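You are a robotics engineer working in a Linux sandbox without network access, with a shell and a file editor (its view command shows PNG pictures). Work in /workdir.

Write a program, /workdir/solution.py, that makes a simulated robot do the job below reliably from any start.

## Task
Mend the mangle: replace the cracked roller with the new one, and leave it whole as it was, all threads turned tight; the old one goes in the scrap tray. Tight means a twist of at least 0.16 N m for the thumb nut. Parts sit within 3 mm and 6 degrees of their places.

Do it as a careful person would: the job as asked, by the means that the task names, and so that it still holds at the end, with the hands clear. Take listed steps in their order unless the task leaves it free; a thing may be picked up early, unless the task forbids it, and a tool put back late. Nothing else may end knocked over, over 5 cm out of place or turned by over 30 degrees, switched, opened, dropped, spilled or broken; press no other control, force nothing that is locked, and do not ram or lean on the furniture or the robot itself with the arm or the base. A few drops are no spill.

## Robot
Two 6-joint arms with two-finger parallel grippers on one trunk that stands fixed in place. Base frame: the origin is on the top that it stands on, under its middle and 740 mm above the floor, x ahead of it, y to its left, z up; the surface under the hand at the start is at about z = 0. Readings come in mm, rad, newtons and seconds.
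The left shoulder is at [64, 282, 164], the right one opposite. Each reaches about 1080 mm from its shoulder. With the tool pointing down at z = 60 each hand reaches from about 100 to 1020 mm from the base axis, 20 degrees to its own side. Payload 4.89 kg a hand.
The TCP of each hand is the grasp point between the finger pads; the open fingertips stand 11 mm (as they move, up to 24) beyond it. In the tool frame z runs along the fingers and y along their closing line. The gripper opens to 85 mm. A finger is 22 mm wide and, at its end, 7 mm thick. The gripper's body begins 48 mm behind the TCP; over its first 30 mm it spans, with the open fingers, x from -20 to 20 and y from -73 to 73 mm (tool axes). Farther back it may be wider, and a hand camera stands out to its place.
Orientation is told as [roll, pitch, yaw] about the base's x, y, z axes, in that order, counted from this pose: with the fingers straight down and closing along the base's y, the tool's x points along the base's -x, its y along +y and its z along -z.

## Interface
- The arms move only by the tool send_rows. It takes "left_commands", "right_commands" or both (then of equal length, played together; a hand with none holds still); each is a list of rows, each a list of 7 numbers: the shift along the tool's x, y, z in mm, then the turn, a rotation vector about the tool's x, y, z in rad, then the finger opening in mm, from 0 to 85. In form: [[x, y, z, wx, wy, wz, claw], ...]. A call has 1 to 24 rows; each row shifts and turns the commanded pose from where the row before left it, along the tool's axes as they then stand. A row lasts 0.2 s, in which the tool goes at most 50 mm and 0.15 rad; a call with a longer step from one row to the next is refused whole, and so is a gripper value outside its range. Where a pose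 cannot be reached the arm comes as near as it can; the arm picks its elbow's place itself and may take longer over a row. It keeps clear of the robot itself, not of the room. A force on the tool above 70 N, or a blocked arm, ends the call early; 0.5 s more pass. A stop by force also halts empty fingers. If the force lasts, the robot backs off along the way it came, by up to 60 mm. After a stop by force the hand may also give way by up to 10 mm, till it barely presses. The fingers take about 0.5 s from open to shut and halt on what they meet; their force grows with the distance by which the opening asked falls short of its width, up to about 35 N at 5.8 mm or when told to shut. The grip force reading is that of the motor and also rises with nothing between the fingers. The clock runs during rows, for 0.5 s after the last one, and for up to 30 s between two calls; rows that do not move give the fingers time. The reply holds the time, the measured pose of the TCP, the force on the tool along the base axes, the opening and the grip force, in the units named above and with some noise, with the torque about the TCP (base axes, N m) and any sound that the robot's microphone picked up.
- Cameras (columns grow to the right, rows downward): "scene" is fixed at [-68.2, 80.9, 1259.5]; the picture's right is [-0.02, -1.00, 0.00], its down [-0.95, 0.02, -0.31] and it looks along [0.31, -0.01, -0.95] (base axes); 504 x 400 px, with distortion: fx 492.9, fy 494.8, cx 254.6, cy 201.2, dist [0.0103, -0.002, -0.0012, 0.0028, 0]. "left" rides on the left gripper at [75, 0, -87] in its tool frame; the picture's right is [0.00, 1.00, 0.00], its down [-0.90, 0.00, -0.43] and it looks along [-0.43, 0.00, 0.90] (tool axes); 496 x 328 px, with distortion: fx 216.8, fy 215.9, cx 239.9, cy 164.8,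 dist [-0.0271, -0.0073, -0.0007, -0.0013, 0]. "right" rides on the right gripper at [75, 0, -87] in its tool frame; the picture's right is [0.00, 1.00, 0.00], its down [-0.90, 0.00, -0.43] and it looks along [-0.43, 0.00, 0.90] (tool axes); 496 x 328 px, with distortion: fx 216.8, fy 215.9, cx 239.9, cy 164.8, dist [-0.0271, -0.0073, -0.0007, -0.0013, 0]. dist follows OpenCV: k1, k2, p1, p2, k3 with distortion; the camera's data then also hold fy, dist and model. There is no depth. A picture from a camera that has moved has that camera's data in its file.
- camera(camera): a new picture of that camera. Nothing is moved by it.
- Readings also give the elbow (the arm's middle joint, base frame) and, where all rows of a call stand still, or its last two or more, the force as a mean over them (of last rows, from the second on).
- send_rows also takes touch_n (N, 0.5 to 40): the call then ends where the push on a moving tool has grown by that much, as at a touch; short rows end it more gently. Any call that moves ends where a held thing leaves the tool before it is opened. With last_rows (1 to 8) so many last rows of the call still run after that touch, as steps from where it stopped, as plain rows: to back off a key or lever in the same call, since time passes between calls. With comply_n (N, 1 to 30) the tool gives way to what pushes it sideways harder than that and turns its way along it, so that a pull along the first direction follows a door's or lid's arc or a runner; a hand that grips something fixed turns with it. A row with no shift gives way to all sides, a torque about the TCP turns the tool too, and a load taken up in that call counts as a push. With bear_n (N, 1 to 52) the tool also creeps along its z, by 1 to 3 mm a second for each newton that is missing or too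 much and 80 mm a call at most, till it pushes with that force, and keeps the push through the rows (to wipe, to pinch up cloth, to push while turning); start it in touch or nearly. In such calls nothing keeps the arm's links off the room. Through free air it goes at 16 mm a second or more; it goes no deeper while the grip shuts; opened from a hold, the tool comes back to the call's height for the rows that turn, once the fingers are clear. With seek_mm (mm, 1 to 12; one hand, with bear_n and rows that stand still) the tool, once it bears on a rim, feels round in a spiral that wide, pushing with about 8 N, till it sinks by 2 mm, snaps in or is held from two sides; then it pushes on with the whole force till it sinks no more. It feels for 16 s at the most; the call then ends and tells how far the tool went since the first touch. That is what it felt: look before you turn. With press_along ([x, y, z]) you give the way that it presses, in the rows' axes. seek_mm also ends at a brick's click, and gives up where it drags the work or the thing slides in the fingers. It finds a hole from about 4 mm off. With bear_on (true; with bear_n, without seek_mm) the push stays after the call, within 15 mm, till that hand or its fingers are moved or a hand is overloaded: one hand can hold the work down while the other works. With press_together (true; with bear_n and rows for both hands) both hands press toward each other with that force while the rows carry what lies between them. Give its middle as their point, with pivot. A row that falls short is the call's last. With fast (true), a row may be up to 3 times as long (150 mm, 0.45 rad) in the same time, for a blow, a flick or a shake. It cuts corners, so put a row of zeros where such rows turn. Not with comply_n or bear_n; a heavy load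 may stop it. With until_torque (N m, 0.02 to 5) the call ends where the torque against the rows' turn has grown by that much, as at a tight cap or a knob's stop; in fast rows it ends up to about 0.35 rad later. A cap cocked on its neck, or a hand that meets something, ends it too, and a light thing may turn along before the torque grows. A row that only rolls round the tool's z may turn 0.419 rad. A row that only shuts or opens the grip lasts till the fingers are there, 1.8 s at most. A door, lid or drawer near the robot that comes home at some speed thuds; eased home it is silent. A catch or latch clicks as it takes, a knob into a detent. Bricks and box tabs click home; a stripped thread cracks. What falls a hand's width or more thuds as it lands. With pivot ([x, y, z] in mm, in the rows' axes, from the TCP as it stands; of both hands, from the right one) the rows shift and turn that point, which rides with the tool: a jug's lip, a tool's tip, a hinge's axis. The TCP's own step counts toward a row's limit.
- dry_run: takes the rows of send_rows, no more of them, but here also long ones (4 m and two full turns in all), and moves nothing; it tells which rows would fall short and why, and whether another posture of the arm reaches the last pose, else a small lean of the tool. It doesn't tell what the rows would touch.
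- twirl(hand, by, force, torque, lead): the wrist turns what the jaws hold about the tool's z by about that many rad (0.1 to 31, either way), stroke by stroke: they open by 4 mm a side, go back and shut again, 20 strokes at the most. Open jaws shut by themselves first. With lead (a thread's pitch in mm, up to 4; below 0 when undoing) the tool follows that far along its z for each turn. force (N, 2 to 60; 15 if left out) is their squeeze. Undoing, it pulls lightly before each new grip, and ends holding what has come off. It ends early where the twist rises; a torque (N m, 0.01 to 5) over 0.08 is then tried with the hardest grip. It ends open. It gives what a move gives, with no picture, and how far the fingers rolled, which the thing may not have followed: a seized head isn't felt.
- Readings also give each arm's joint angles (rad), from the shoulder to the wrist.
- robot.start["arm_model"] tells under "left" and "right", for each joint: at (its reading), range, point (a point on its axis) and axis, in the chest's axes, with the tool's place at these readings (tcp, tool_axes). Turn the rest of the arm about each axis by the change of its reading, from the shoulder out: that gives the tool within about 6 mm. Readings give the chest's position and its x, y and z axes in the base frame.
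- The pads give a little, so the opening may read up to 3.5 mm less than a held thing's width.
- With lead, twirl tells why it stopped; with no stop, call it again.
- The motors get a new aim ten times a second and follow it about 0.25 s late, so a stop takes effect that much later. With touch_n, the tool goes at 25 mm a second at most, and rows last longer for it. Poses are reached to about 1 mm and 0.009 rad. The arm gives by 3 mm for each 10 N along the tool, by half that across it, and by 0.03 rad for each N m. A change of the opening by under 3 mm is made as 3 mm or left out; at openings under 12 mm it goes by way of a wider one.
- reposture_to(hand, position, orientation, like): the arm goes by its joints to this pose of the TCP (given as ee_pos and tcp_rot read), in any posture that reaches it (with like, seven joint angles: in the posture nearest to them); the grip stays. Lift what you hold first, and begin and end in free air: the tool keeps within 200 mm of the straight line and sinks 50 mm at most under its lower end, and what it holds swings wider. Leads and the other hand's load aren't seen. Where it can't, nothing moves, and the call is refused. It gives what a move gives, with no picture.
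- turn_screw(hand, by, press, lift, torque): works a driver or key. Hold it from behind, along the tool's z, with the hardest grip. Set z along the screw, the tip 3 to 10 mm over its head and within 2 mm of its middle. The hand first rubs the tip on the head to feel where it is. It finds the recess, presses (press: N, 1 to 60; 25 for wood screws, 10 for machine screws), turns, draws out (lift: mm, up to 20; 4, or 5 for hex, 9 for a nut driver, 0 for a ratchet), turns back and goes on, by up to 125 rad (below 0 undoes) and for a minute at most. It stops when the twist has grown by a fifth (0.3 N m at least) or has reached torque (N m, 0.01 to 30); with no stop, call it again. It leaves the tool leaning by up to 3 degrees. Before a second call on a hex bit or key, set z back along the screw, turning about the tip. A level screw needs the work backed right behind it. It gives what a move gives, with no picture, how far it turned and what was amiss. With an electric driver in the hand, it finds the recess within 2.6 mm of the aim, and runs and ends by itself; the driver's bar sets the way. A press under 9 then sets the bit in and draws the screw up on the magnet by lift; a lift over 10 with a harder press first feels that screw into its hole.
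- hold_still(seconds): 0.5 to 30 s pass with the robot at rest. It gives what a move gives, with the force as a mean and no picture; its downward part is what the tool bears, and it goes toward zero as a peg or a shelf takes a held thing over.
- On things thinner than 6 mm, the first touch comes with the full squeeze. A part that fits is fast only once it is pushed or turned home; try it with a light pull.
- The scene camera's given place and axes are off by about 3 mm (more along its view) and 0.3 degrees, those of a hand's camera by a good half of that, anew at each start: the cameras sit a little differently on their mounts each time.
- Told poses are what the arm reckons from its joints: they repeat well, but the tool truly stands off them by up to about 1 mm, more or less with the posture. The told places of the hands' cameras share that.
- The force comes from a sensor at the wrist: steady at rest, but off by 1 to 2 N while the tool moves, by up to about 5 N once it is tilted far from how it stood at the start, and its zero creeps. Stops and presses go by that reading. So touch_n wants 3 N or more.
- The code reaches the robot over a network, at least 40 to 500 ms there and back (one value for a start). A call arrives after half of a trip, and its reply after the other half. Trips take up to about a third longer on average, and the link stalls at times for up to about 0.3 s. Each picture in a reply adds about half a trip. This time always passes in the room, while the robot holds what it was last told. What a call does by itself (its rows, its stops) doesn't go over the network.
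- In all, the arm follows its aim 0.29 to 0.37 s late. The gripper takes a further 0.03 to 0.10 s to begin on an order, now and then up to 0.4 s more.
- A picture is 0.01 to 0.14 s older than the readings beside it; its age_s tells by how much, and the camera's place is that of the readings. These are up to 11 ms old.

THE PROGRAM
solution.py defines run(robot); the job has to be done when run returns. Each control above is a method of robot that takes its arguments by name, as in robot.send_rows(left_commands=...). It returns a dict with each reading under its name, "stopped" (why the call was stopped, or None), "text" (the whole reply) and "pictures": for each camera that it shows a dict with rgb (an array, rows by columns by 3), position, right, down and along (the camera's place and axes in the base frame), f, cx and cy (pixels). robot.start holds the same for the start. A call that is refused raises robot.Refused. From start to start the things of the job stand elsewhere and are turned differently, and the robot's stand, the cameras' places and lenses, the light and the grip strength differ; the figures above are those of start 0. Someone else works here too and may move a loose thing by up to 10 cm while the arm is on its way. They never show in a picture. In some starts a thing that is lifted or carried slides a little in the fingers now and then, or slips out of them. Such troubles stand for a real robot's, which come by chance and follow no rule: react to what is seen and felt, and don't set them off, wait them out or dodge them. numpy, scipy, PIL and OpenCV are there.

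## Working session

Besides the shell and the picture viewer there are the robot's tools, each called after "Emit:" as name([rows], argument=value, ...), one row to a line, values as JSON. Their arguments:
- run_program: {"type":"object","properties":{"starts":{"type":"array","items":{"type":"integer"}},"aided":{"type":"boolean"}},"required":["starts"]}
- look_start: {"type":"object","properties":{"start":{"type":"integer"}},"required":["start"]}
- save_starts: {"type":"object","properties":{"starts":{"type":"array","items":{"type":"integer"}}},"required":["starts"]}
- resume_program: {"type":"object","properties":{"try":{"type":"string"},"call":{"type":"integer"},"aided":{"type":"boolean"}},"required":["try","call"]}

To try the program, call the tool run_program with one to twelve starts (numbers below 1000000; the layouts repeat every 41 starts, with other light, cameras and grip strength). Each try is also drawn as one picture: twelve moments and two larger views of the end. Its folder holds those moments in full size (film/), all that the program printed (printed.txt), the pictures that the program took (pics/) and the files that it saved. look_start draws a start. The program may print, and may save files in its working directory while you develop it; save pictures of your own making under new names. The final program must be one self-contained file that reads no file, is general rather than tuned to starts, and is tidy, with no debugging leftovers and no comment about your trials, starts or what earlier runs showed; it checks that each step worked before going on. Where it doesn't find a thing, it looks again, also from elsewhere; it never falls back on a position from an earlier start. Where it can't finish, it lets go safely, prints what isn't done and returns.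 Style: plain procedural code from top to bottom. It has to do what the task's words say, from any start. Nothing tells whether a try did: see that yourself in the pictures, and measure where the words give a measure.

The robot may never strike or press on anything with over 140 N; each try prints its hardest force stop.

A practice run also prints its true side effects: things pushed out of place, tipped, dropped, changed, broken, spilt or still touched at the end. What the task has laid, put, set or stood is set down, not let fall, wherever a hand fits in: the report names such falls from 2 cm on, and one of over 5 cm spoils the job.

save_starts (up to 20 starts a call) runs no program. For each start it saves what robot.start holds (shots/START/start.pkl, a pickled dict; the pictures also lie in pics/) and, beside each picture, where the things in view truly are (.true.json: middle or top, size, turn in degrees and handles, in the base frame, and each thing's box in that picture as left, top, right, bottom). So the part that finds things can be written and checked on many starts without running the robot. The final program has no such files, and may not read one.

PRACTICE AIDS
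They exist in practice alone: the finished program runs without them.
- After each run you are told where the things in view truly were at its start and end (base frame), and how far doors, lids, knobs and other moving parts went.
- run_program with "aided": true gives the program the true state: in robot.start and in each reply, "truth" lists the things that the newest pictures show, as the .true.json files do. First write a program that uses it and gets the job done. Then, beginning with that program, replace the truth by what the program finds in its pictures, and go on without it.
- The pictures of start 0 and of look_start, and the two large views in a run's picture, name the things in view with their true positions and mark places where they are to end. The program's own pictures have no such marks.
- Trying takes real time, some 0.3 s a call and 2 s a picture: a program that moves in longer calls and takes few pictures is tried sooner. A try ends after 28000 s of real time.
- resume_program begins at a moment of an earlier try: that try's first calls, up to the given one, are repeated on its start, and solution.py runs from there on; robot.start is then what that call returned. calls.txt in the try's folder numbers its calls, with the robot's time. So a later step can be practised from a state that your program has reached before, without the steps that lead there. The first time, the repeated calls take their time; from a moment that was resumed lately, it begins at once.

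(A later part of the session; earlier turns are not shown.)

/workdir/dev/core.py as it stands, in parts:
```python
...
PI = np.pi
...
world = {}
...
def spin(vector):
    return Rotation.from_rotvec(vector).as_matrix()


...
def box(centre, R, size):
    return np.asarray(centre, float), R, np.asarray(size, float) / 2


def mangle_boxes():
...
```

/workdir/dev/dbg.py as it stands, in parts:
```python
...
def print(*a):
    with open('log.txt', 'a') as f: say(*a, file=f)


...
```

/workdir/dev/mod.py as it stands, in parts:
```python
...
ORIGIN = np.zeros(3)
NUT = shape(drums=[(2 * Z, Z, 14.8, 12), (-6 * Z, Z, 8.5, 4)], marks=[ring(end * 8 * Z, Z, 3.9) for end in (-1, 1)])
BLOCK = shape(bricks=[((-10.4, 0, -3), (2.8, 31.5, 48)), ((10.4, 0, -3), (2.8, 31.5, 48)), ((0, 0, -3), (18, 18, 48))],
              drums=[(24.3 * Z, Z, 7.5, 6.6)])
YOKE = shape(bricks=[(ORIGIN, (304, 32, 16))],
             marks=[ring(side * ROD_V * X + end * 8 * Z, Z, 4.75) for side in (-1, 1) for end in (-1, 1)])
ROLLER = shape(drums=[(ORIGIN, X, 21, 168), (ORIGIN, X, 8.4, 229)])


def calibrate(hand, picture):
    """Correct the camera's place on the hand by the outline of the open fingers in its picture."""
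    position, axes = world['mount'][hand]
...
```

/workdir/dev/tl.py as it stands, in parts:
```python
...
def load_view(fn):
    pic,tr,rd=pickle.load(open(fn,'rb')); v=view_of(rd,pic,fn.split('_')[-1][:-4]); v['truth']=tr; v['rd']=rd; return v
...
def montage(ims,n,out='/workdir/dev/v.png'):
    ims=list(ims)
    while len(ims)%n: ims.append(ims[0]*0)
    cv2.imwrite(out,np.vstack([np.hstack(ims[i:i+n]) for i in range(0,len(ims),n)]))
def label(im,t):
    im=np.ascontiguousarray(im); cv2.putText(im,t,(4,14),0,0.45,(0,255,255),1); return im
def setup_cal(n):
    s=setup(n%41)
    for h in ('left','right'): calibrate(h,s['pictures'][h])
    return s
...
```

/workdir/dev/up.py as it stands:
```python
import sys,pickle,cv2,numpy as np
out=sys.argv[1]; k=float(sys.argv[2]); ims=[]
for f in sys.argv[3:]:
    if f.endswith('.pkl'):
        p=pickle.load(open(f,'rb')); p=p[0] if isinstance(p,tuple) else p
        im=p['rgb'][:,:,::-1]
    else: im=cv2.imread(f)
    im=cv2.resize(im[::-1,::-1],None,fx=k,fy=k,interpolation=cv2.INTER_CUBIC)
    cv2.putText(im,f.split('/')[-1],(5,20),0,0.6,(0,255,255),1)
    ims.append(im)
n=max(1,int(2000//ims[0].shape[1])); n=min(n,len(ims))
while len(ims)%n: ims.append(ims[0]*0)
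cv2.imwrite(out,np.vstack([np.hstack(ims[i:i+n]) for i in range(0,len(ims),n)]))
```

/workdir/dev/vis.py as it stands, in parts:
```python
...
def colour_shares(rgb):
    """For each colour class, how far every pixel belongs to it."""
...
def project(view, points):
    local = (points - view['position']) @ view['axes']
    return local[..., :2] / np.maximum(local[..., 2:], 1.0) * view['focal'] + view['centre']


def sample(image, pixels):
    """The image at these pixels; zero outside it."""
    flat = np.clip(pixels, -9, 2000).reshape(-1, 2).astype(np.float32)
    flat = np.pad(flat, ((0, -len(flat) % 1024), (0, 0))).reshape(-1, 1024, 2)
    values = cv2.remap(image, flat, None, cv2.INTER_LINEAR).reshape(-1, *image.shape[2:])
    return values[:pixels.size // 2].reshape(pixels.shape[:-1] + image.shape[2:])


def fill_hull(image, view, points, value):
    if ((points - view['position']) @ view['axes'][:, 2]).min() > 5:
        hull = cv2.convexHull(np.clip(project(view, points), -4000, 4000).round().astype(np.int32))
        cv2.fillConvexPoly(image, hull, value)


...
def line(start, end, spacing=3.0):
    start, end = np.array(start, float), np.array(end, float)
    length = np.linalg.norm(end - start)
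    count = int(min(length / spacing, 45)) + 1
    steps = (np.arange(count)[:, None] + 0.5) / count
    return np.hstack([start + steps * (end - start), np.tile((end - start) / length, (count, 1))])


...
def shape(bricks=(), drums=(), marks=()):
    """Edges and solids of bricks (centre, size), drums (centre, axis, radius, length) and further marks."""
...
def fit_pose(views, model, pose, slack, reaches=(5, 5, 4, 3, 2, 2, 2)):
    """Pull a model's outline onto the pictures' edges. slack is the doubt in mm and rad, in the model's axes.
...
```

View /workdir/dev/v.png

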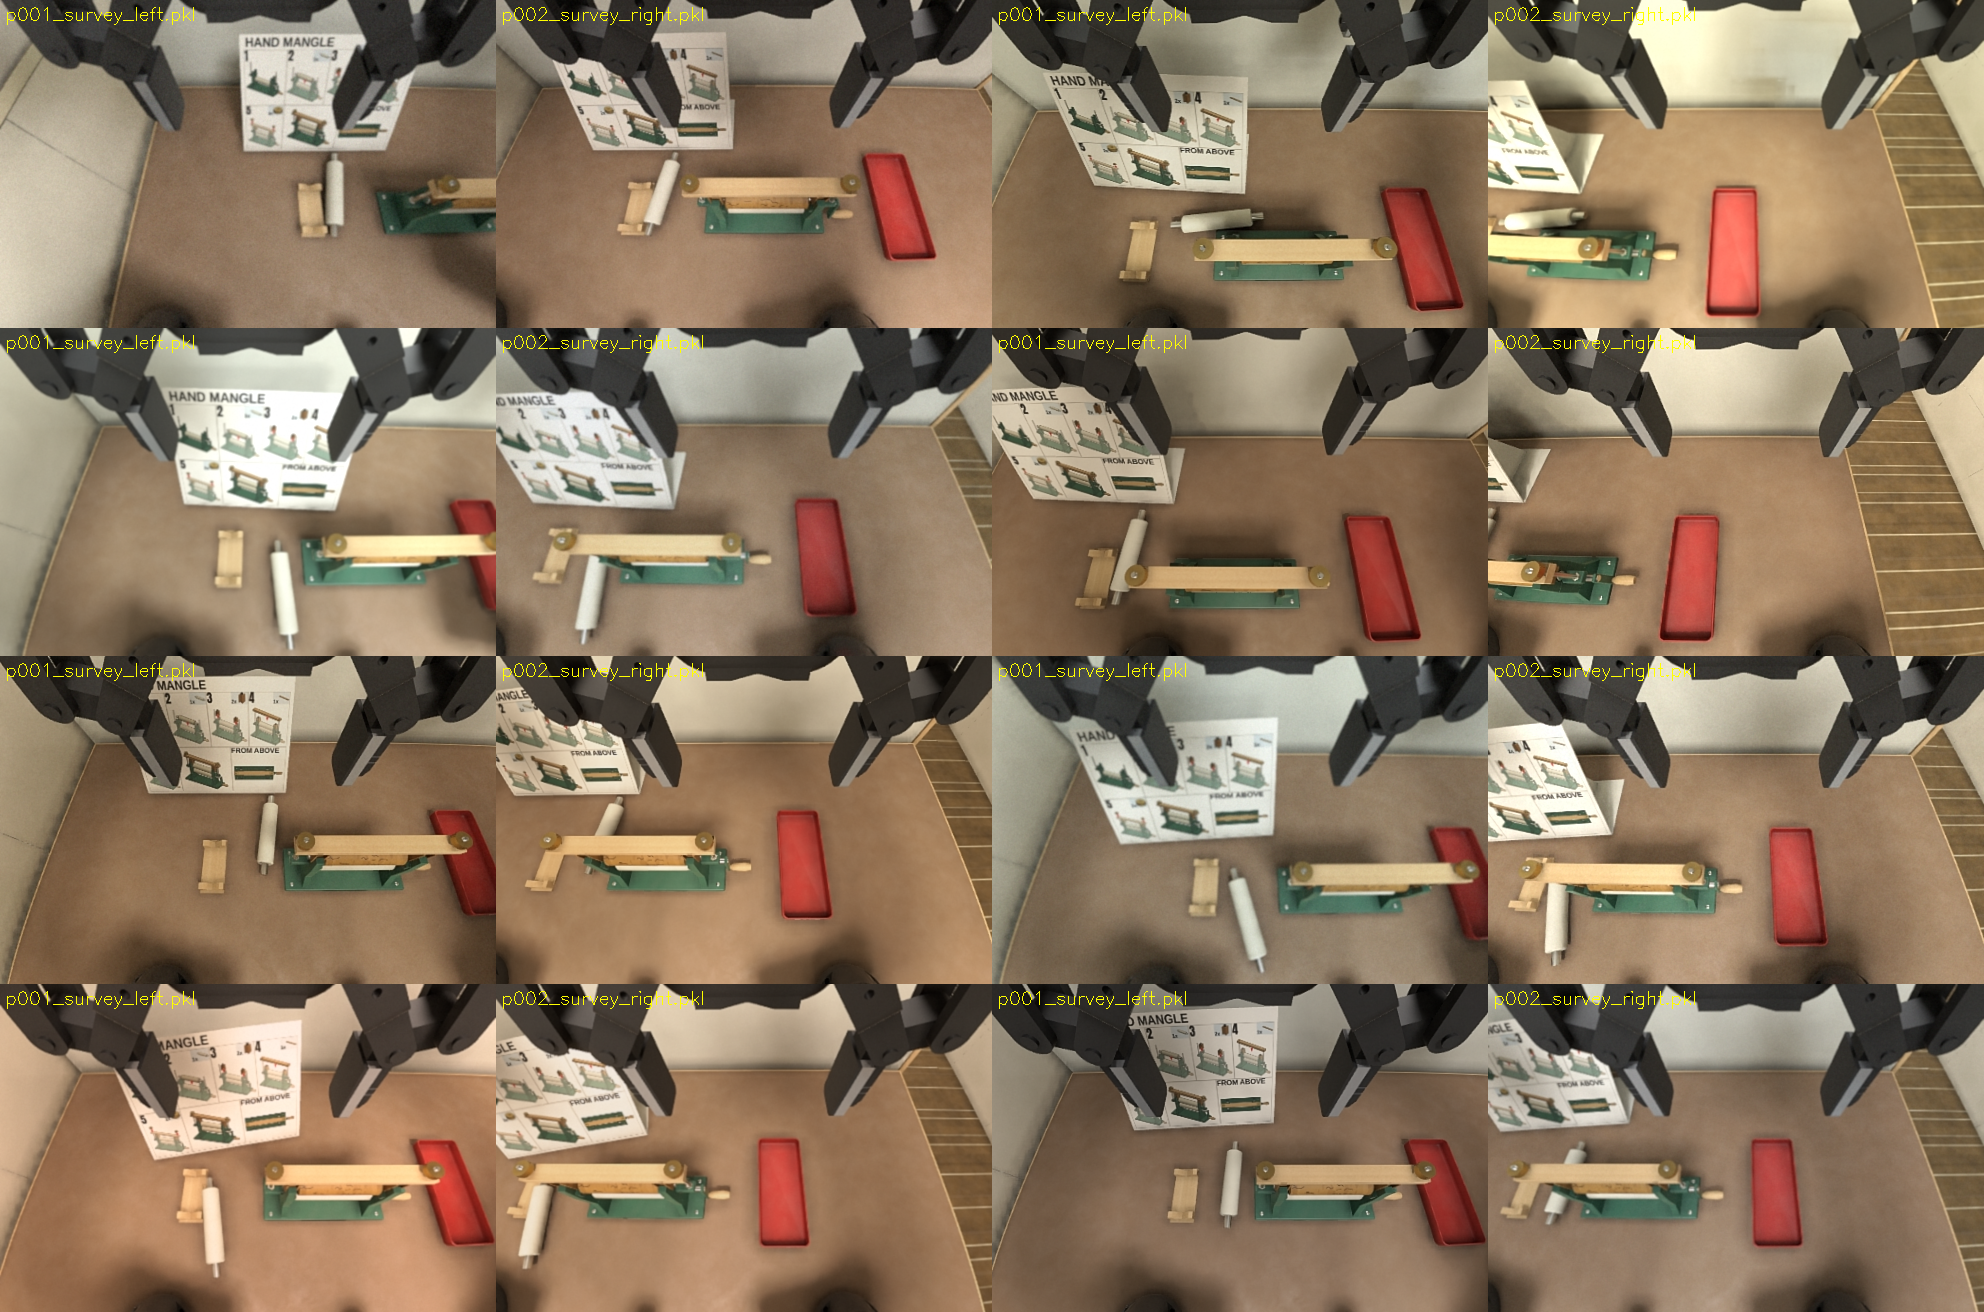

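```bash
cd /workdir; ls runs | head; tail -50 runs/012_start0/solution.py; tail -60 runs/012_start0/printed.txt | cut -c1-220; python dev/up.py dev/v.png 2.0 shots/39/pics/000_{left,right}.png
```

```text
002_start1
005_start0
006_start0
007_start0
008_start0
009_start0
010_start0
011_start0
012_start0
015_start1
    if R is None:R=S[h][1]
    move(h,p,R,claw,rest=2); S[h]=pose(h)
    if np.linalg.norm(S[h][0]-p)>0.35 or np.linalg.norm(Rot.from_matrix(S[h][1].T@R).as_rotvec())>0.004: move(h,p,R,rest=1)
def rel(h,d,**kw):
    return move(h,S[h][0]+np.array(d,float),**kw)
def grip(h,claw):
    return send(h,still(h,3,claw))
def roll(a,claw,dz=0,rate=0.41):
    n=max(1,int(np.ceil(abs(a)/rate))); return [[0,0,dz/n,0,0,a/n,claw]]*n
def q6(h): return S['r'][h+'_joint angles'][6]
def snap(c,name=None):
    r=S['robot'].camera(camera=c)
    pic=r['pictures'][c]
    if name: pickle.dump((pic,r.get('truth'),{k:v for k,v in r.items() if k not in('pictures','truth','text')}),open(name+'.pkl','wb'))
    S['truth']=r.get('truth')
    return pic
def tr(n):
    print('   ',[(t['name'],t['centre'],t.get('yaw'),t.get('tilt')) for t in S['truth'] if n in t['name']])
def begin(robot):
    S['robot']=robot; S['r']=robot.start
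    for h in('left','right'):
        S[h]=pose(h); S[h+'claw']=85 if robot.start[h+'_grip_force']<5 else 0
def cam_pose(cp,target,yaw=None):
    d=np.array(target,float)-np.array(cp,float); d/=np.linalg.norm(d)
    el=np.arccos(-d[2]); yaw=np.arctan2(d[1],d[0]) if yaw is None else yaw
    R=ori(0,-(el-0.445),yaw)
    return np.array(cp,float)-R@np.array([75,0,-87.]),R
def full(n):
    print('   ',[t for t in S['truth'] if n in t['name']])
def run(robot):
    begin(robot)
    h='right'; Y=ori(0,0,PI/2)
    snap(h); full('yoke')
    grip(h,46); move(h,[298,-87,280]); move(h,[298,50,280],claw=0); 
    for y in (50,-50,150):
        move(h,[298,y,250]); move(h,[298,y,225],step=5,touch_n=10); brief(h,'press'); snap(h); full('yoke'); move(h,[298,y,280])
    move(h,[298,-87,280],claw=46); fine(h,[298.3,-87,244],ori()); send(h,roll(-2.9-q6(h),46)); brief(h)
    for k in range(9):
        a=2.9-q6(h)
        send(h,still(h,1,0)+[[0,0,1.0 if k==0 else 0,0,0,0,0]]); brief(h,'grip')
        if k<6: r=send(h,roll(a,0,a/2/PI*1.25),until_torque=0.15); 
        else: r=send(h,roll(a,0,a/2/PI*1.25,rate=0.1),until_torque=0.15); 
        brief(h,f'turn{k}'); snap(h); full('nut')
        if r['stopped']: print(r['text']); break
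        send(h,still(h,1,38)+roll(-5.8,38))
    send(h,still(h,3)); brief(h,'rest')
    for i in range(25):
        r=send(h,roll(0.03,0)+still(h,1)); brief(h,'slow')
        if 'crack' in r['text']: print(r['text']); break
    snap(h); full('nut')
grip t 624.7 r [298.4, -87.0, 238.4] [0.002, -0.003, -2.77] F [0.2, -0.5, -0.1] T [0.06, -0.01, 0.03] op 29.2 34.5 q6 -2.897  
turn3 t 628.4 r [298.3, -86.9, 237.0] [0.0, 0.0, -2.281] F [0.0, -0.3, 0.1] T [0.02, 0.01, 0.06] op 29.2 35.2 q6 2.897  
    [{'name': 'thumb nut', 'centre': [464.0, -68.0, 8.0], 'size': [30.0, 30.0, 16.0], 'yaw': -157.0, 'tilt': 0, 'foot_top_z': [0.0, 16.0]}, {'name': 'thumb nut', 'centre': [298.0, -87.0, 220.0], 'size': [30.0, 30.0, 16.0
grip t 634.0 r [298.4, -86.8, 236.7] [0.0, -0.004, -2.766] F [0.6, -0.7, -0.5] T [0.0, -0.01, 0.0] op 28.9 34.3 q6 -2.901  
turn4 t 638.9 r [298.2, -86.9, 235.3] [0.0, 0.0, -2.285] F [0.1, -0.2, -0.4] T [0.01, 0.02, 0.05] op 27.8 34.9 q6 2.901  
    [{'name': 'thumb nut', 'centre': [464.0, -68.0, 8.0], 'size': [30.0, 30.0, 16.0], 'yaw': -157.0, 'tilt': 0, 'foot_top_z': [0.0, 16.0]}, {'name': 'thumb nut', 'centre': [298.0, -87.0, 219.0], 'size': [30.0, 30.0, 16.0
grip t 644.5 r [298.4, -86.8, 235.5] [0.0, -0.009, -2.773] F [0.3, -0.7, 0.9] T [0.06, -0.01, 0.03] op 29.6 34.7 q6 -2.896  
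turn5 t 648.2 r [298.2, -87.1, 234.2] [-0.002, 0.0, -2.287] F [0.2, -0.1, 0.3] T [-0.03, -0.12, 0.06] op 29.6 34.8 q6 2.901  
    [{'name': 'thumb nut', 'centre': [464.0, -68.0, 8.0], 'size': [30.0, 30.0, 16.0], 'yaw': -157.0, 'tilt': 0, 'foot_top_z': [0.0, 16.0]}, {'name': 'thumb nut', 'centre': [298.0, -87.0, 218.0], 'size': [30.0, 30.0, 16.0
grip t 653.8 r [298.4, -86.9, 234.1] [0.004, -0.002, -2.766] F [0.2, -0.8, 0.3] T [0.11, -0.06, 0.04] op 29.2 35.1 q6 -2.899  
turn6 t 660.9 r [298.0, -87.2, 233.5] [0.004, 0.002, 0.827] F [0.0, 0.0, -0.2] T [0.02, 0.0, 0.01] op 28.9 34.6 q6 -0.213 stopped in row 5 (right hand): the torque grew by the amount asked; the commanded pose is  
    [{'name': 'thumb nut', 'centre': [464.0, -68.0, 8.0], 'size': [30.0, 30.0, 16.0], 'yaw': -157.0, 'tilt': 0, 'foot_top_z': [0.0, 16.0]}, {'name': 'thumb nut', 'centre': [298.0, -87.0, 217.0], 'size': [30.0, 30.0, 16.0
t: 660.9
left_ee_pos: [420.4, 399.1, 407.4]
left_tcp_rot: [-0.003, 0.002, -1.564]
left_wrist_force: [0.3, -0.8, 0.3]
left_ft_torque: [0.1, 0.01, 0.0]
left_opening: 59.9
left_grip_force: 0.0
left_joint angles: [-0.319, -0.351, 0.0, 1.7, 1.346, 1.574, -1.885]
left_elbow: [-76.9, 367.1, 563.0]
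right_ee_pos: [298.0, -87.2, 233.5]
right_tcp_rot: [0.004, 0.002, 0.827]
right_wrist_force: [0.0, 0.0, -0.2]
right_ft_torque: [0.02, 0.0, 0.01]
right_opening: 28.9
right_grip_force: 34.6
right_joint angles: [0.614, -0.216, 0.0, 2.054, 1.836, 1.569, -0.213]
right_elbow: [-19.1, -467.0, 579.1]
right joints allow a turn about the tool's z of: [3.142, -2.793]
chest position: [0.1, -0.0, 164.0]
chest axes: [[1.0, 0.0, 0.0], [0.0, 1.0, 0.0], [0.0, 0.0, 1.0]]
stopped in row 5 (right hand): the torque grew by the amount asked; the commanded pose is now the measured one
rest t 662.3 r [298.0, -87.2, 233.5] [0.003, 0.002, 0.829] F [-0.0, -0.0, -0.1] T [0.0, 0.0, 0.02] op 28.9 35.0 q6 -0.215  
slow t 663.4 r [298.0, -87.2, 233.5] [0.004, 0.002, 0.81] F [-0.3, -1.1, -0.3] T [0.11, -0.06, 0.29] op 28.9 34.4 q6 -0.195  
slow t 664.5 r [298.0, -87.2, 233.5] [0.004, 0.002, 0.784] F [0.3, -0.5, -0.4] T [0.05, 0.02, 0.31] op 28.9 35.1 q6 -0.169  
slow t 665.6 r [298.0, -87.2, 233.5] [0.004, 0.002, 0.752] F [-0.1, -0.3, -0.3] T [-0.01, -0.06, 0.32] op 28.9 34.8 q6 -0.138  
slow t 666.7 r [298.0, -87.2, 233.5] [0.003, 0.002, 0.722] F [0.7, -0.4, 0.1] T [0.01, 0.07, 0.32] op 28.9 34.5 q6 -0.108  
slow t 667.8 r [298.0, -87.1, 233.5] [0.003, 0.002, 0.69] F [0.3, -0.6, 0.3] T [0.05, 0.0, 0.33] op 28.9 34.8 q6 -0.075  
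slow t 668.9 r [298.0, -87.1, 233.5] [0.003, 0.002, 0.66] F [1.2, -1.4, 0.2] T [0.16, 0.14, 0.33] op 28.9 34.8 q6 -0.045  
slow t 670.0 r [298.0, -87.1, 233.4] [0.002, 0.0, 0.642] F [1.2, -0.9, 0.4] T [0.05, 0.09, 0.61] op 28.9 34.7 q6 -0.026  
slow t 671.1 r [298.0, -87.1, 233.4] [0.002, 0.0, 0.611] F [0.3, -0.8, 0.5] T [0.05, -0.02, 0.59] op 28.9 35.3 q6 0.005  
slow t 672.2 r [298.0, -87.1, 233.3] [0.0, 0.0, 0.578] F [1.1, -0.9, 0.1] T [0.08, 0.07, 0.54] op 29.2 34.6 q6 0.038  
slow t 673.3 r [298.0, -87.0, 233.3] [0.0, 0.0, 0.546] F [0.6, -0.7, 0.3] T [0.06, 0.02, 0.52] op 29.2 35.3 q6 0.072  
slow t 674.4 r [298.1, -87.0, 233.3] [0.0, 0.0, 0.515] F [0.4, -0.3, 0.4] T [0.0, -0.02, 0.48] op 29.6 35.5 q6 0.101  
slow t 676.4 r [298.0, -87.1, 233.3] [0.0, 0.0, 0.483] F [0.1, -1.1, 0.3] T [0.08, 0.05, 0.43] op 29.6 34.4 q6 0.133  
slow t 677.5 r [298.0, -87.0, 233.3] [0.0, 0.0, 0.451] F [0.8, -0.4, 0.6] T [0.02, 0.06, 0.43] op 29.6 34.4 q6 0.166  
slow t 678.6 r [298.0, -87.0, 233.3] [0.0, 0.0, 0.423] F [0.7, -0.3, -0.2] T [0.02, 0.07, 0.39] op 29.6 34.8 q6 0.194  
slow t 679.8 r [298.0, -87.0, 233.3] [0.0, 0.0, 0.39] F [-0.1, -0.5, 0.3] T [0.04, -0.06, 0.36] op 30.0 35.0 q6 0.227  
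slow t 680.9 r [298.0, -87.0, 233.3] [0.0, 0.0, 0.363] F [0.7, -1.0, 0.0] T [0.1, 0.07, 0.31] op 30.0 34.9 q6 0.253  
slow t 682.0 r [298.0, -87.0, 233.3] [0.0, 0.0, 0.332] F [1.0, -1.1, -0.4] T [0.12, 0.1, 0.31] op 30.0 35.3 q6 0.284  
slow t 683.1 r [298.0, -87.0, 233.3] [0.0, 0.0, 0.3] F [0.0, -0.8, -0.3] T [0.1, -0.02, 0.26] op 29.6 34.8 q6 0.318  
slow t 684.2 r [297.9, -87.0, 233.3] [0.0, 0.0, 0.271] F [0.2, -0.4, 0.2] T [0.04, 0.03, 0.24] op 29.6 35.0 q6 0.346  
slow t 685.3 r [297.9, -87.0, 233.3] [0.0, 0.002, 0.237] F [0.4, -0.6, 0.1] T [0.05, 0.09, 0.21] op 29.6 34.9 q6 0.379  
slow t 686.4 r [298.0, -87.0, 233.3] [0.0, 0.002, 0.204] F [0.9, -0.6, 0.1] T [0.1, 0.05, 0.16] op 29.6 35.0 q6 0.412  
slow t 687.5 r [297.9, -87.0, 233.4] [0.0, 0.002, 0.171] F [0.3, -0.8, 0.0] T [0.12, 0.05, 0.13] op 29.2 34.8 q6 0.445  
slow t 688.6 r [297.9, -87.0, 233.4] [0.0, 0.002, 0.143] F [-0.6, -0.8, 0.7] T [0.11, -0.08, 0.1] op 29.2 34.1 q6 0.475  
slow t 689.8 r [297.9, -87.0, 233.4] [0.0, 0.002, 0.111] F [-0.3, -0.2, 0.3] T [0.03, -0.03, 0.07] op 28.9 34.6 q6 0.504  
slow t 690.8 r [297.9, -87.0, 233.4] [0.0, 0.002, 0.084] F [-0.1, -0.6, 0.0] T [0.1, -0.01, 0.04] op 28.9 34.5 q6 0.532  
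    [{'name': 'thumb nut', 'centre': [464.0, -68.0, 8.0], 'size': [30.0, 30.0, 16.0], 'yaw': -157.0, 'tilt': 0, 'foot_top_z': [0.0, 16.0]}, {'name': 'thumb nut', 'centre': [298.0, -87.0, 217.0], 'size': [30.0, 30.0, 16.0
```

View /workdir/dev/v.png

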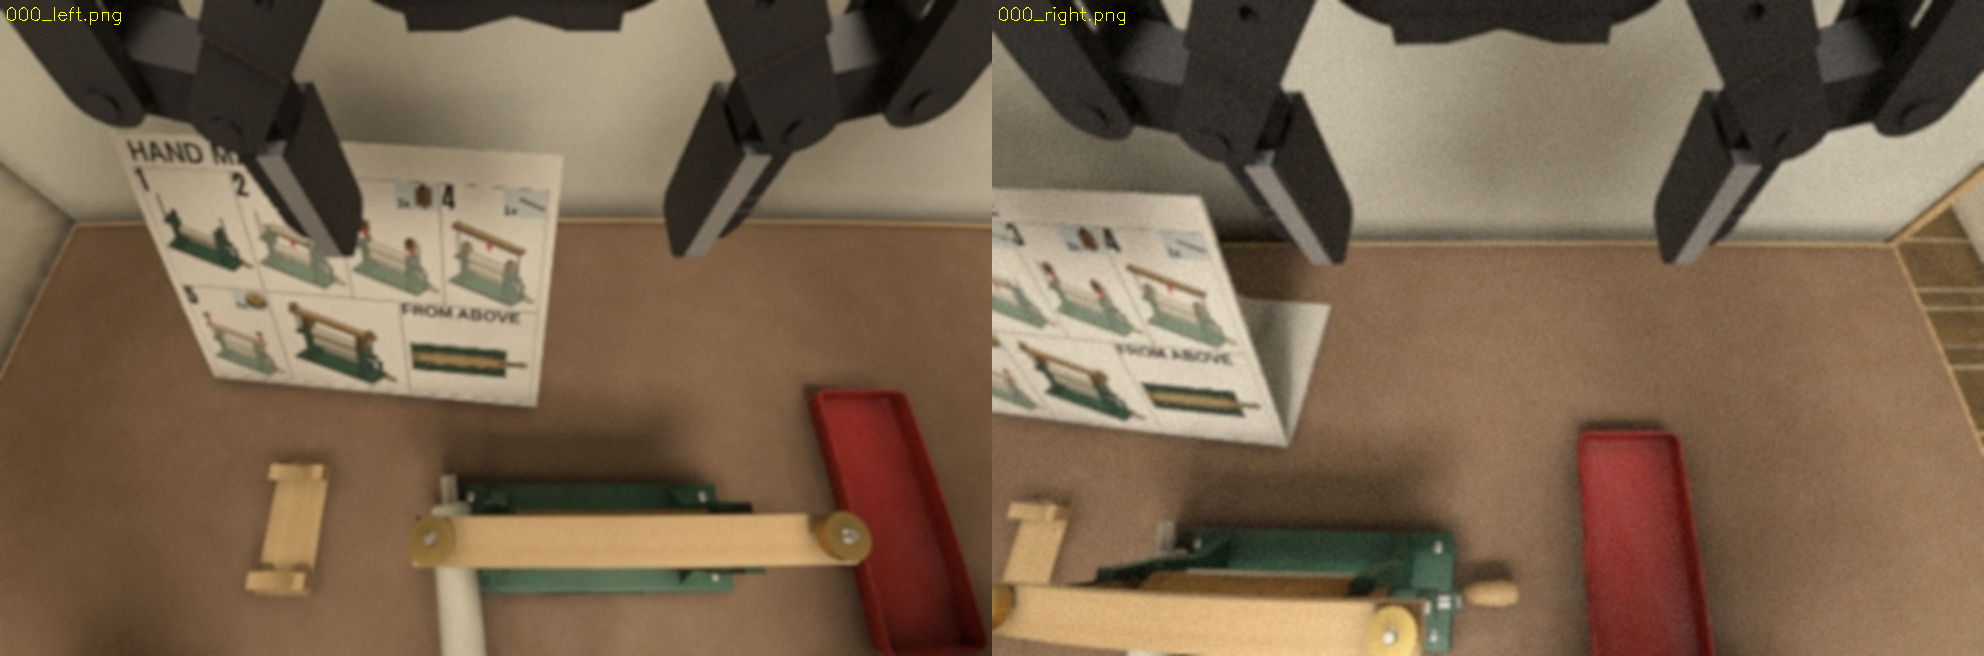

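```bash
cd /workdir; cat > dev/find.py <<'E'


# ---------------------------------------------------------------- finding things

UPRIGHT, ON_END, ON_SIDE, UPSIDE_DOWN = np.eye(3), spin(Y * PI / 2), spin(X * PI / 2), spin(X * PI)
LEANING = spin(X * -0.46)

# size: the box that holds its colours; rests: the ways it may lie; turns: how many headings are tried.
KINDS = {
    'nut': dict(model=NUT, size=(29, 29, 16), colours=('brass', 'orange', 'glare'),
                rests=(UPRIGHT, UPSIDE_DOWN, ON_SIDE), turns=12),
    'block': dict(model=BLOCK, size=(24, 32, 54), colours=('orange', 'brass', 'black'),
                  rests=(UPRIGHT, ON_END, ON_SIDE), turns=24),
    'yoke': dict(model=YOKE, size=(304, 32, 16), colours=('wood', 'glare'), rests=(UPRIGHT, ON_SIDE), turns=54),
    'old roller': dict(model=ROLLER, size=(168, 42, 42), colours=('orange', 'brass'), rests=(UPRIGHT,), turns=27),
    'new roller': dict(model=ROLLER, size=(168, 42, 42), colours=('cream', 'glare'), rests=(UPRIGHT,), turns=27),
    'tray': dict(model=TRAY, size=(280, 115, 30), colours=('red',), rests=(UPRIGHT,), turns=15),
    'cradle': dict(model=CRADLE, size=(140, 60, 26), colours=('wood', 'glare'), rests=(UPRIGHT,), turns=15),
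    'leaflet': dict(model=LEAFLET, size=(420, 2, 296), colours=('cream', 'glare'), rests=(LEANING,), turns=36),
}


def corners(solid):
    centre, R, half = solid
    return centre + (half * np.array(list(np.ndindex(2, 2, 2))) * 2 - half) @ R.T


def colour_score(view, layers, size, rest, places):
    """How well a box at each of these places (x, y, z, yaw) is filled, and not overrun, by the colour."""
    half = np.array(size) / 2
    inner = half - np.minimum(0.3 * half, 5)
    inside = np.stack(np.meshgrid(*[np.linspace(-h, h, int(np.clip(h / 8 + 2, 2, 8))) for h in inner]), -1)
    inside = inside.reshape(-1, 3) @ rest.T
    a, b, c = np.abs(rest) @ half + (5, 5, 0)
    outline = [(a, b, c), (-a, b, c), (-a, -b, c), (a, -b, c), (a, b, c)]
    top = np.vstack([line(first, second, (a + b) / 7)[:, :3] for first, second in zip(outline, outline[1:])])
    points = np.vstack([inside, top, top * (1, 1, -1)])
    cos, sin = np.cos(places[:, 3:]), np.sin(places[:, 3:])
    turned = np.dstack([cos * points[:, 0] - sin * points[:, 1], sin * points[:, 0] + cos * points[:, 1],
                        np.broadcast_to(points[:, 2], (len(places), len(points)))])
    values = sample(layers, project(view, places[:, None, :3] + turned))
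    filled, seen = values[:, :len(inside)].mean(axis=1).T
    overrun = values[:, len(inside):, 0].reshape(len(places), 2, -1).min(axis=1).mean(axis=1)
    return 2 * filled / (1 + seen) - overrun


def search(view, kind, hidden=(), near=None, radius=150.0, floor=0.0):
    """Rough poses of a kind of thing that rests at the height floor, best first, each with its score."""
    if 'shares' not in view:
        view['shares'] = colour_shares(view['rgb'])
    free = view['free'].copy()
    for solid in hidden:
        fill_hull(free, view, corners(solid), 0)
    layers = np.dstack([free * sum(view['shares'][colour] for colour in kind['colours']), free])
    pixels = np.argwhere(layers[..., 0] > 0.5)[:, ::-1]
    rays = np.c_[(pixels - view['centre']) / view['focal'], np.ones(len(pixels))] @ view['axes'].T
    rays = rays[rays[:, 2] < -0.3]
    found = []
    for rest in kind['rests']:
        half = np.abs(rest) @ kind['size'] / 2
        pitch, height, turn = half[:2].min() / 3, floor + half[2], 2 * PI / kind['turns']
        seeds = (view['position'] + rays * (height - view['position'][2]) / rays[:, 2:])[:, :2]
        seeds = seeds[(seeds[:, 0] > 0) & (seeds[:, 0] < world['wall'] - half[:2].min())]
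        if near is not None:
            seeds = seeds[np.linalg.norm(seeds - near[:2], axis=1) < radius]
        seeds = np.unique((seeds / pitch).round(), axis=0) * pitch
        seeds = seeds[::len(seeds) // 1500 + 1]
        places = np.array([(x, y, height, turn * i) for x, y in seeds for i in range(kind['turns'])])
        scores = colour_score(view, layers, kind['size'], rest, places) if len(seeds) else np.zeros(1)
        for _ in range(3):
            if scores.max() < 0.2:
                break
            place = places[scores.argmax()]
            scores[np.linalg.norm(places[:, :2] - place[:2], axis=1) < half[:2].max()] = 0
            for shrink in (0.7, 0.4, 0.2):
                steps = np.array(list(np.ndindex(5, 5, 1, 5))) - (2, 2, 0, 2)
                tries = place + steps * shrink * (pitch, pitch, 0, turn / 2)
                merit = colour_score(view, layers, kind['size'], rest, tries)
                place = tries[merit > merit.max() - 0.005].mean(axis=0)
            found.append((merit.max(), (place[:3], spin(Z * place[3]) @ rest)))
    return sorted(found, key=lambda entry: -entry[0])


def table_end(view):
    """The x at which the table meets the wall, as far as this view tells."""
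    if 'shares' not in view:
        view['shares'] = colour_shares(view['rgb'])
    xs, ys = np.meshgrid(np.arange(300.0, 1200, 5), view['position'][1] + np.arange(-300, 301, 20))
    bare = sample(view['shares']['table'] * view['free'], project(view, np.dstack([xs, ys, 0 * xs]))) > 0.5
    return xs[0][bare.sum(axis=0) >= 3].max(initial=0)
E
python - <<'E'
s=open('/workdir/dev/mod.py').read()
if 'TRAY' not in s:
    s=s.replace("""ROLLER = shape(drums=[(ORIGIN, X, 21, 168), (ORIGIN, X, 8.4, 229)])
""","""ROLLER = shape(drums=[(ORIGIN, X, 21, 168), (ORIGIN, X, 8.4, 229)])
TRAY = shape(bricks=[(ORIGIN, (280, 115, 30))])
CRADLE = shape(bricks=[(-9 * Z, (140, 60, 8)), (-60 * X, (20, 60, 26)), (60 * X, (20, 60, 26))])
LEAFLET = shape(bricks=[(ORIGIN, (420, 0.8, 296))])
""")
    open('/workdir/dev/mod.py','w').write(s)
E
cat > dev/t9.py <<'E'
import os; os.environ['SRC']='core vis mod find'
exec(open('/workdir/dev/tl.py').read())
import re
NAMES={'yoke':'yoke bar','new roller':'new roller','tray':'scrap tray','cradle':'roller cradle','leaflet':'mangle leaflet'}
for d in sorted(glob.glob('/workdir/runs/01[56]_start*')):
    n=int(d.split('start')[1]); setup_cal(n)
    vs=[load_view(f) for f in sorted(glob.glob(d+'/p00[123]*'))]
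    T={}
    for v in vs:
        for t in v['truth']: T.setdefault(t['name'],t)
    T['scrap tray']=dict(centre=T['scrap']['top'],yaw=T['scrap']['yaw']+90)
    walls=[table_end(v) for v in vs]; world['wall']=max(walls)
    print(n,'wall',walls, 'u',max(walls)-T['yoke bar']['centre'][0])
    hidden=[]
    for k in ('yoke','tray','leaflet','new roller','cradle'):
        t0=time.time(); out=[]
        res=[]
        for v in vs[:2]:
            f=search(v,KINDS[k],hidden,floor=193 if k=='yoke' else 0)
            res+=[(s,p,v) for s,p in f[:1]]
            out.append([round(float(s),2) for s,p in f[:3]])
        s,(p,R),v=max(res,key=lambda r:r[0])
        t=T.get(NAMES[k]); e=p-t['centre'] if t else p; yaw=np.degrees(np.arctan2(R[1,0],R[0,0]))
        (q,Q),sh=fit_pose([v],KINDS[k]['model'],(p,R),np.array([8,8,8 if k=='new roller' else 1,0,0,0.1]) if k!='leaflet' else np.array([15,15,15,.1,.1,.1]))
        print('   ',k,out,e.round(0),round((yaw-t['yaw']+90)%180-90,1) if t else None,'fit',(q-t['centre'] if t else q).round(1),round(sh,2),round(time.time()-t0,1), (np.degrees(np.arcsin(Q[2,2])).round(1),(q-148*Q[:,2])[2].round(1)) if k=='leaflet' else '')
        if k=='yoke': world['origin']=q*[1,1,0]; world['yaw']=0; hidden+=mangle_boxes()[1:]+[box(q+8*Z,Q,(310,36,34))]
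        if k=='leaflet': hidden.append(box(q,Q,(430,10,300)))
        if k=='new roller': hidden.append(box(q,Q,(168,42,42)))
E
python dev/t9.py
```

```text
1 wall [np.float64(795.0), np.float64(850.0), np.float64(800.0)] u 502.0
    yoke [[0.39, 0.38, 0.34], [0.75, 0.56, 0.39]] [0. 2. 0.] 0.1 fit [ 0.4 -1.  -0.1] 0.36 1.9 
    tray [[], [0.96, 0.47, 0.35]] [ 1. -1. 11.] 0.0 fit [ 4.2  1.2 10.7] 0.57 0.1 
    leaflet [[0.97, 0.94, 0.89], [0.95, 0.8, 0.75]] [374. 586. 133.] None fit [374.4 585.6 133. ] 0.01 0.6 (np.float64(63.7), np.float64(0.4))
    new roller [[0.93, 0.83, 0.82], [0.92, 0.78, 0.76]] [-2. -4.  0.] -0.6 fit [-2.9 -1.1  4.5] 0.59 0.9 
    cradle [[0.94, 0.49, 0.45], [0.86, 0.48, 0.46]] [356.  78.  13.] None fit [358.7  76.6  13. ] 0.43 0.1 
14 wall [np.float64(580.0), np.float64(750.0), np.float64(750.0)] u 453.0
    yoke [[0.89, 0.53, 0.47], [0.78, 0.55, 0.53]] [-1.  4.  0.] 0.3 fit [-1.   1.4  0.1] 0.46 2.2 
    tray [[0.46], [0.97, 0.55, 0.35]] [ 4. -2. 11.] 0.0 fit [ 1.4  1.8 11.2] 0.47 0.1 
    leaflet [[0.9, 0.84, 0.78], [0.99, 0.88, 0.82]] [ 712. -230.  133.] None fit [ 711.5 -230.8  132.4] 0.06 0.5 (np.float64(64.0), np.float64(-0.6))
    new roller [[0.92, 0.76, 0.67], [0.82, 0.74, 0.71]] [-1. -1.  0.] -0.4 fit [-1.1  1.2 -1. ] 0.59 1.1 
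    cradle [[0.95, 0.52, 0.51], [0.66, 0.59, 0.58]] [307. 280.  13.] None fit [308.1 281.2  13. ] 0.48 0.2 
33 wall [np.float64(695.0), np.float64(695.0), np.float64(695.0)] u 448.0
    yoke [[0.78, 0.53, 0.52], [0.55, 0.55, 0.55]] [-3. 43.  0.] 0.3 fit [-1.  45.9  0. ] 0.51 2.5 
    tray [[1.0, 0.6, 0.46], [0.97, 0.5, 0.45]] [ 0. -1. 11.] 0.0 fit [ 1.7  2.4 10.6] 0.49 0.1 
    leaflet [[0.92, 0.84, 0.8], [0.96, 0.9, 0.84]] [ 678. -191.  133.] None fit [ 672.1 -190.   127.4] 0.11 0.3 (np.float64(66.5), np.float64(-8.4))
    new roller [[0.78, 0.76, 0.74], [0.72, 0.72, 0.71]] [227. -64.   0.] 0.8 fit [225.2 -68.1  -3.5] 0.3 0.7 
    cradle [[0.73, 0.39, 0.39], [0.54, 0.54, 0.49]] [255. 583.  13.] None fit [259.  581.9  13. ] 0.37 0.2 
5 wall [np.float64(695.0), np.float64(700.0), np.float64(700.0)] u 453.0
    yoke [[0.83, 0.54, 0.47], [0.63, 0.57, 0.54]] [-2. -7.  0.] -0.0 fit [  0.  -10.9  -0. ] 0.62 2.1 
    tray [[0.97, 0.55, 0.5], [0.98, 0.46, 0.38]] [ 4. -0. 11.] 0.0 fit [ 3.2 -1.2  9.9] 0.65 0.1 
    leaflet [[0.8, 0.79, 0.75], [0.98, 0.9, 0.82]] [ 678. -222.  133.] None fit [ 672.3 -221.5  127.1] 0.07 0.3 (np.float64(66.6), np.float64(-8.7))
    new roller [[0.94, 0.72, 0.71], [0.89, 0.74, 0.71]] [ 2. -2.  0.] -0.2 fit [ 1.7 -0.2 -4.1] 0.78 0.9 
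    cradle [[0.95, 0.56, 0.48], [0.68, 0.66, 0.63]] [258. 478.  13.] None fit [260.7 478.3  13. ] 0.32 0.4 
10 wall [np.float64(875.0), np.float64(745.0), np.float64(745.0)] u 577.0
    yoke [[0.7, 0.68, 0.61], [0.85, 0.59, 0.55]] [-0. 15.  0.] 0.3 fit [-1.5 14.4 -0.1] 0.38 2.4 
    tray [[0.38], [1.0, 0.55]] [-2.  0. 11.] 0.0 fit [-3.2  2.3 10.7] 0.5 0.1 
    leaflet [[0.91, 0.9, 0.84], [0.98, 0.86, 0.79]] [ 711. -224.  133.] None fit [ 708.3 -224.7  130.4] 0.1 0.5 (np.float64(65.1), np.float64(-3.8))
    new roller [[0.92, 0.81, 0.75], [0.81, 0.8, 0.73]] [  5.  -1. -15.] -0.7 fit [ 4.5  1.6 -9.4] 0.6 1.0 
    cradle [[0.68, 0.67, 0.63], [0.67, 0.62, 0.61]] [834. 208.  13.] None fit [830.1 208.7  12.9] 0.25 0.3 
11 wall [np.float64(795.0), np.float64(805.0), np.float64(800.0)] u 458.0
    yoke [[0.75, 0.72, 0.64], [0.76, 0.61, 0.56]] [ 3. 62.  0.] -0.9 fit [ 0.5 54.2 -0.2] 0.31 2.6 
    tray [[0.87, 0.57, 0.34], [0.93, 0.36]] [ 2. -2. 11.] 1.2 fit [ 5.5 -1.1 10.7] 0.63 0.1 
    leaflet [[0.83, 0.76, 0.71], [0.96, 0.86, 0.73]] [ 742. -207.  133.] None fit [ 740.2 -207.7  131.2] 0.16 0.4 (np.float64(64.7), np.float64(-2.6))
    new roller [[0.96, 0.71, 0.7], [0.82, 0.82, 0.73]] [-2. -0.  0.] -1.0 fit [-1.7  0.7 -1.7] 0.56 1.2 
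    cradle [[0.88, 0.62, 0.61], [0.72, 0.63, 0.62]] [356. 380.  13.] None fit [357.2 380.   13. ] 0.34 0.4 
12 wall [np.float64(840.0), np.float64(795.0), np.float64(795.0)] u 493.0
    yoke [[0.78, 0.69, 0.59], [0.76, 0.62, 0.6]] [ -0. -16.   0.] -0.7 fit [  0.8 -14.2  -0.1] 0.4 2.1 
    tray [[0.51, 0.35], [0.95, 0.46, 0.35]] [ 0.  0. 11.] 1.2 fit [ 2.9  1.8 11.1] 0.49 0.1 
    leaflet [[0.92, 0.9, 0.83], [0.98, 0.86, 0.86]] [ 750. -216.  133.] None fit [ 749.7 -215.6  132.8] 0.08 0.5 (np.float64(63.8), np.float64(-0.0))
    new roller [[0.86, 0.83, 0.72], [0.89, 0.74, 0.74]] [-1.  5.  0.] -0.1 fit [-1.   8.2 -5.1] 0.47 1.1 
    cradle [[0.95, 0.64, 0.62], [0.78, 0.65, 0.6]] [357. 280.  13.] None fit [359.4 280.8  13. ] 0.58 0.3 
13 wall [np.float64(800.0), np.float64(795.0), np.float64(795.0)] u 452.0
    yoke [[0.68, 0.6, 0.6], [0.78, 0.6, 0.58]] [-2. 44.  0.] 0.7 fit [-1.8 43.5 -0.1] 0.33 2.1 
    tray [[0.85, 0.56, 0.39], [0.94, 0.46]] [ 0.  2. 11.] 0.0 fit [ 2.1 -0.1 10.8] 0.63 0.1 
    leaflet [[0.89, 0.8, 0.78], [0.97, 0.86, 0.86]] [ 738. -186.  133.] None fit [ 735.8 -185.4  130.3] 0.14 0.4 (np.float64(64.9), np.float64(-3.7))
    new roller [[0.92, 0.71, 0.68], [0.87, 0.78, 0.72]] [ -3.   4. -15.] -0.3 fit [ 1.3  1.2 -5.6] 0.57 0.8 
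    cradle [[0.64, 0.61, 0.6], [0.62, 0.61, 0.58]] [535. 265.  13.] None fit [535.1 260.8  13. ] 0.4 0.3 
15 wall [np.float64(740.0), np.float64(745.0), np.float64(745.0)] u 448.0
    yoke [[0.83, 0.64, 0.57], [0.79, 0.62, 0.57]] [  0. -31.   0.] -0.7 fit [ -0.7 -32.9  -0. ] 0.46 1.9 
    tray [[0.61, 0.32], [0.98, 0.55]] [-2.  0. 11.] 0.0 fit [-1.8  1.3 11.2] 0.6 0.1 
    leaflet [[0.84, 0.81, 0.77], [0.98, 0.87, 0.82]] [ 716. -213.  133.] None fit [ 710.  -213.5  126.9] 0.06 0.4 (np.float64(66.6), np.float64(-8.9))
    new roller [[0.93, 0.72, 0.7], [0.89, 0.75, 0.72]] [-1.  1.  0.] -2.3 fit [-1.   0.3 -4.2] 0.68 0.9 
    cradle [[0.98, 0.54, 0.52], [0.76, 0.67, 0.66]] [305. 330.  13.] None fit [306.8 330.5  12.9] 0.53 0.3 
17 wall [np.float64(750.0), np.float64(745.0), np.float64(745.0)] u 453.0
    yoke [[0.85, 0.58, 0.56], [0.8, 0.64, 0.62]] [  3. -32.   0.] -1.0 fit [  1.3 -32.8  -0.1] 0.45 2.0 
    tray [[0.52, 0.44, 0.43], [0.94, 0.54]] [-2.  0. 11.] 0.0 fit [-2.4  0.2 11.1] 0.58 0.1 
    leaflet [[0.87, 0.82, 0.79], [0.98, 0.83, 0.76]] [ 717. -220.  133.] None fit [ 714.4 -219.8  130.6] 0.07 0.4 (np.float64(64.8), np.float64(-3.3))
    new roller [[0.82, 0.75, 0.7], [0.73, 0.72, 0.71]] [25. -5.  0.] 1.0 fit [30.3 -4.8 -5.4] 0.44 0.8 
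    cradle [[0.98, 0.49, 0.49], [0.67, 0.66, 0.6]] [310. 330.  13.] None fit [311.  330.5  12.9] 0.5 0.3 
19 wall [np.float64(900.0), np.float64(800.0), np.float64(800.0)] u 553.0
    yoke [[0.75, 0.58, 0.53], [0.77, 0.59, 0.58]] [-0. 32.  0.] 0.3 fit [ 0.7 35.8 -0. ] 0.33 2.3 
    tray [[0.89, 0.57, 0.36], [0.93, 0.42]] [ 0. -2. 11.] 0.0 fit [ 4.  -0.2 10.8] 0.56 0.1 
    leaflet [[0.93, 0.77, 0.73], [0.97, 0.85, 0.81]] [ 739. -220.  133.] None fit [ 737.  -220.6  131.3] 0.13 0.4 (np.float64(64.5), np.float64(-2.3))
    new roller [[0.83, 0.76, 0.7], [0.91, 0.85, 0.78]] [ 469. -773.    0.] -26.5 fit [ 469.1 -773.3    0.4] 0.04 0.9 
    cradle [[0.98, 0.58, 0.26], [0.71, 0.69, 0.6]] [356. 380.  13.] None fit [357.9 381.5  13. ] 0.4 0.3 
2 wall [np.float64(935.0), np.float64(800.0), np.float64(795.0)] u 588.0
    yoke [[0.84, 0.65, 0.61], [0.8, 0.65, 0.58]] [1. 3. 0.] 0.3 fit [ 2.   0.1 -0.1] 0.49 2.1 
    tray [[0.75, 0.52, 0.45], [0.96, 0.45]] [ 2.  0. 11.] 0.0 fit [ 3.7  0.7 11. ] 0.55 0.1 
    leaflet [[0.92, 0.86, 0.8], [0.97, 0.84, 0.84]] [ 743. -217.  133.] None fit [ 739.7 -216.3  129.8] 0.16 0.5 (np.float64(65.2), np.float64(-4.7))
    new roller [[0.93, 0.72, 0.7], [0.94, 0.85, 0.77]] [ 417. -702.    0.] -23.7 fit [ 418.3 -701.6    0.8] 0.05 0.9 
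    cradle [[0.97, 0.61, 0.55], [0.72, 0.68, 0.63]] [358. 329.  13.] None fit [360.6 329.5  13. ] 0.45 0.3 
3 wall [np.float64(745.0), np.float64(745.0), np.float64(745.0)] u 448.0
    yoke [[0.8, 0.62, 0.49], [0.8, 0.66, 0.6]] [ 1. 22.  0.] 0.3 fit [ 0.1 22.3  0. ] 0.39 1.9 
    tray [[0.63, 0.34], [0.92, 0.54]] [-2.  0. 11.] 0.0 fit [-1.7 -0.1 10.8] 0.58 0.1 
    leaflet [[0.89, 0.89, 0.78], [0.98, 0.81, 0.71]] [ 709. -225.  133.] None fit [ 704.1 -225.9  127.8] 0.08 0.4 (np.float64(66.3), np.float64(-7.8))
    new roller [[0.9, 0.71, 0.7], [0.8, 0.73, 0.68]] [ 0. -1.  0.] -0.7 fit [-0.8 -1.  -0.9] 0.58 0.8 
    cradle [[0.96, 0.5, 0.49], [0.66, 0.59, 0.57]] [306. 328.  13.] None fit [307.6 328.9  13. ] 0.43 0.2 
4 wall [np.float64(750.0), np.float64(695.0), np.float64(695.0)] u 503.0
    yoke [[0.86, 0.53, 0.43], [0.7, 0.57, 0.56]] [-2. -4.  0.] -0.3 fit [  0.5 -10.5   0.2] 0.54 2.5 
    tray [[0.95, 0.55, 0.5], [0.98, 0.5, 0.46]] [ 0. -1. 11.] 0.0 fit [ 2.4 -0.4 10. ] 0.63 0.1 
    leaflet [[0.98, 0.87, 0.82], [0.99, 0.85, 0.8]] [ 698. -209.  133.] None fit [ 695.5 -208.5  130.5] 0.01 0.4 (np.float64(64.9), np.float64(-3.5))
    new roller [[0.93, 0.77, 0.69], [0.86, 0.86, 0.85]] [ 2. -0.  0.] -0.0 fit [ 1.6 -0.1 -1. ] 0.7 0.8 
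    cradle [[0.94, 0.5, 0.43], [0.56, 0.53, 0.48]] [258. 478.  13.] None fit [262.  478.8  13. ] 0.29 0.4 
6 wall [np.float64(795.0), np.float64(800.0), np.float64(800.0)] u 453.0
    yoke [[0.79, 0.48, 0.48], [0.69, 0.64, 0.62]] [-0.  4.  0.] 0.3 fit [ 0.6 -0.1 -0.1] 0.4 2.3 
    tray [[0.9, 0.56, 0.43], [0.92, 0.43]] [ 2. -2. 11.] 1.2 fit [ 4.1 -0.4 10.7] 0.64 0.1 
    leaflet [[0.86, 0.8, 0.79], [0.96, 0.85, 0.77]] [ 737. -225.  133.] None fit [ 735.9 -225.2  132.4] 0.18 0.3 (np.float64(64.1), np.float64(-0.7))
    new roller [[0.88, 0.81, 0.71], [0.88, 0.81, 0.77]] [ 5. -0.  0.] -1.3 fit [ 0.8  0.1 -5.1] 0.63 0.7 
    cradle [[0.97, 0.57, 0.52], [0.64, 0.62, 0.54]] [352. 395.  13.] None fit [354.4 395.7  13. ] 0.38 0.3 
8 wall [np.float64(745.0), np.float64(750.0), np.float64(750.0)] u 453.0
    yoke [[0.85, 0.5, 0.48], [0.77, 0.63, 0.61]] [  1. -17.   0.] 0.3 fit [  0.1 -14.8  -0.1] 0.41 2.1 
    tray [[0.62, 0.29], [0.94, 0.54]] [ 0. -2. 11.] 0.0 fit [-0.4 -0.2 11.1] 0.58 0.1 
    leaflet [[0.87, 0.86, 0.77], [0.98, 0.85, 0.81]] [ 711. -218.  133.] None fit [ 709.8 -217.4  132.4] 0.07 0.3 (np.float64(64.1), np.float64(-0.7))
    new roller [[0.93, 0.73, 0.69], [0.74, 0.74, 0.68]] [-1. -2.  0.] -0.2 fit [ 2.  -1.4 -7.7] 0.69 0.7 
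    cradle [[0.98, 0.49, 0.49], [0.69, 0.67, 0.6]] [307. 328.  13.] None fit [308.4 328.5  12.9] 0.49 0.2 
```

```bash
cd /workdir; cat > dev/t10.py <<'E'
import os; os.environ['SRC']='core vis mod find'
exec(open('/workdir/dev/tl.py').read())
ims=[]
PAL={'table':(60,80,120),'wood':(120,200,240),'brass':(0,200,200),'orange':(0,110,255),'cream':(220,220,220),'glare':(255,255,255),'grey':(130,130,130),'black':(0,0,0),'green':(0,140,0),'red':(0,0,255)}
def classes(v):
    sh=colour_shares(v['rgb']); return sum(sh[c][...,None]*np.array(PAL[c]) for c in sh).astype(np.uint8),sh
if __name__=='__main__':
  for d in sorted(glob.glob('/workdir/runs/01[56]_start*'))[:10]:
    n=int(d.split('start')[1]); setup_cal(n)
    for f in sorted(glob.glob(d+'/p00[12]*')):
        v=load_view(f); im,sh=classes(v)
        m=cv2.morphologyEx((sh['table']*v['free']>0.5).astype(np.uint8),cv2.MORPH_OPEN,np.ones((9,9)))
        hull=cv2.convexHull(cv2.findNonZero(m)); cv2.polylines(im,[hull],True,(255,0,255),1)
        ims.append(label(im[::-1,::-1],str(n)))
  montage(ims,4)
E
python dev/t10.py
```

```text
(no output)
```

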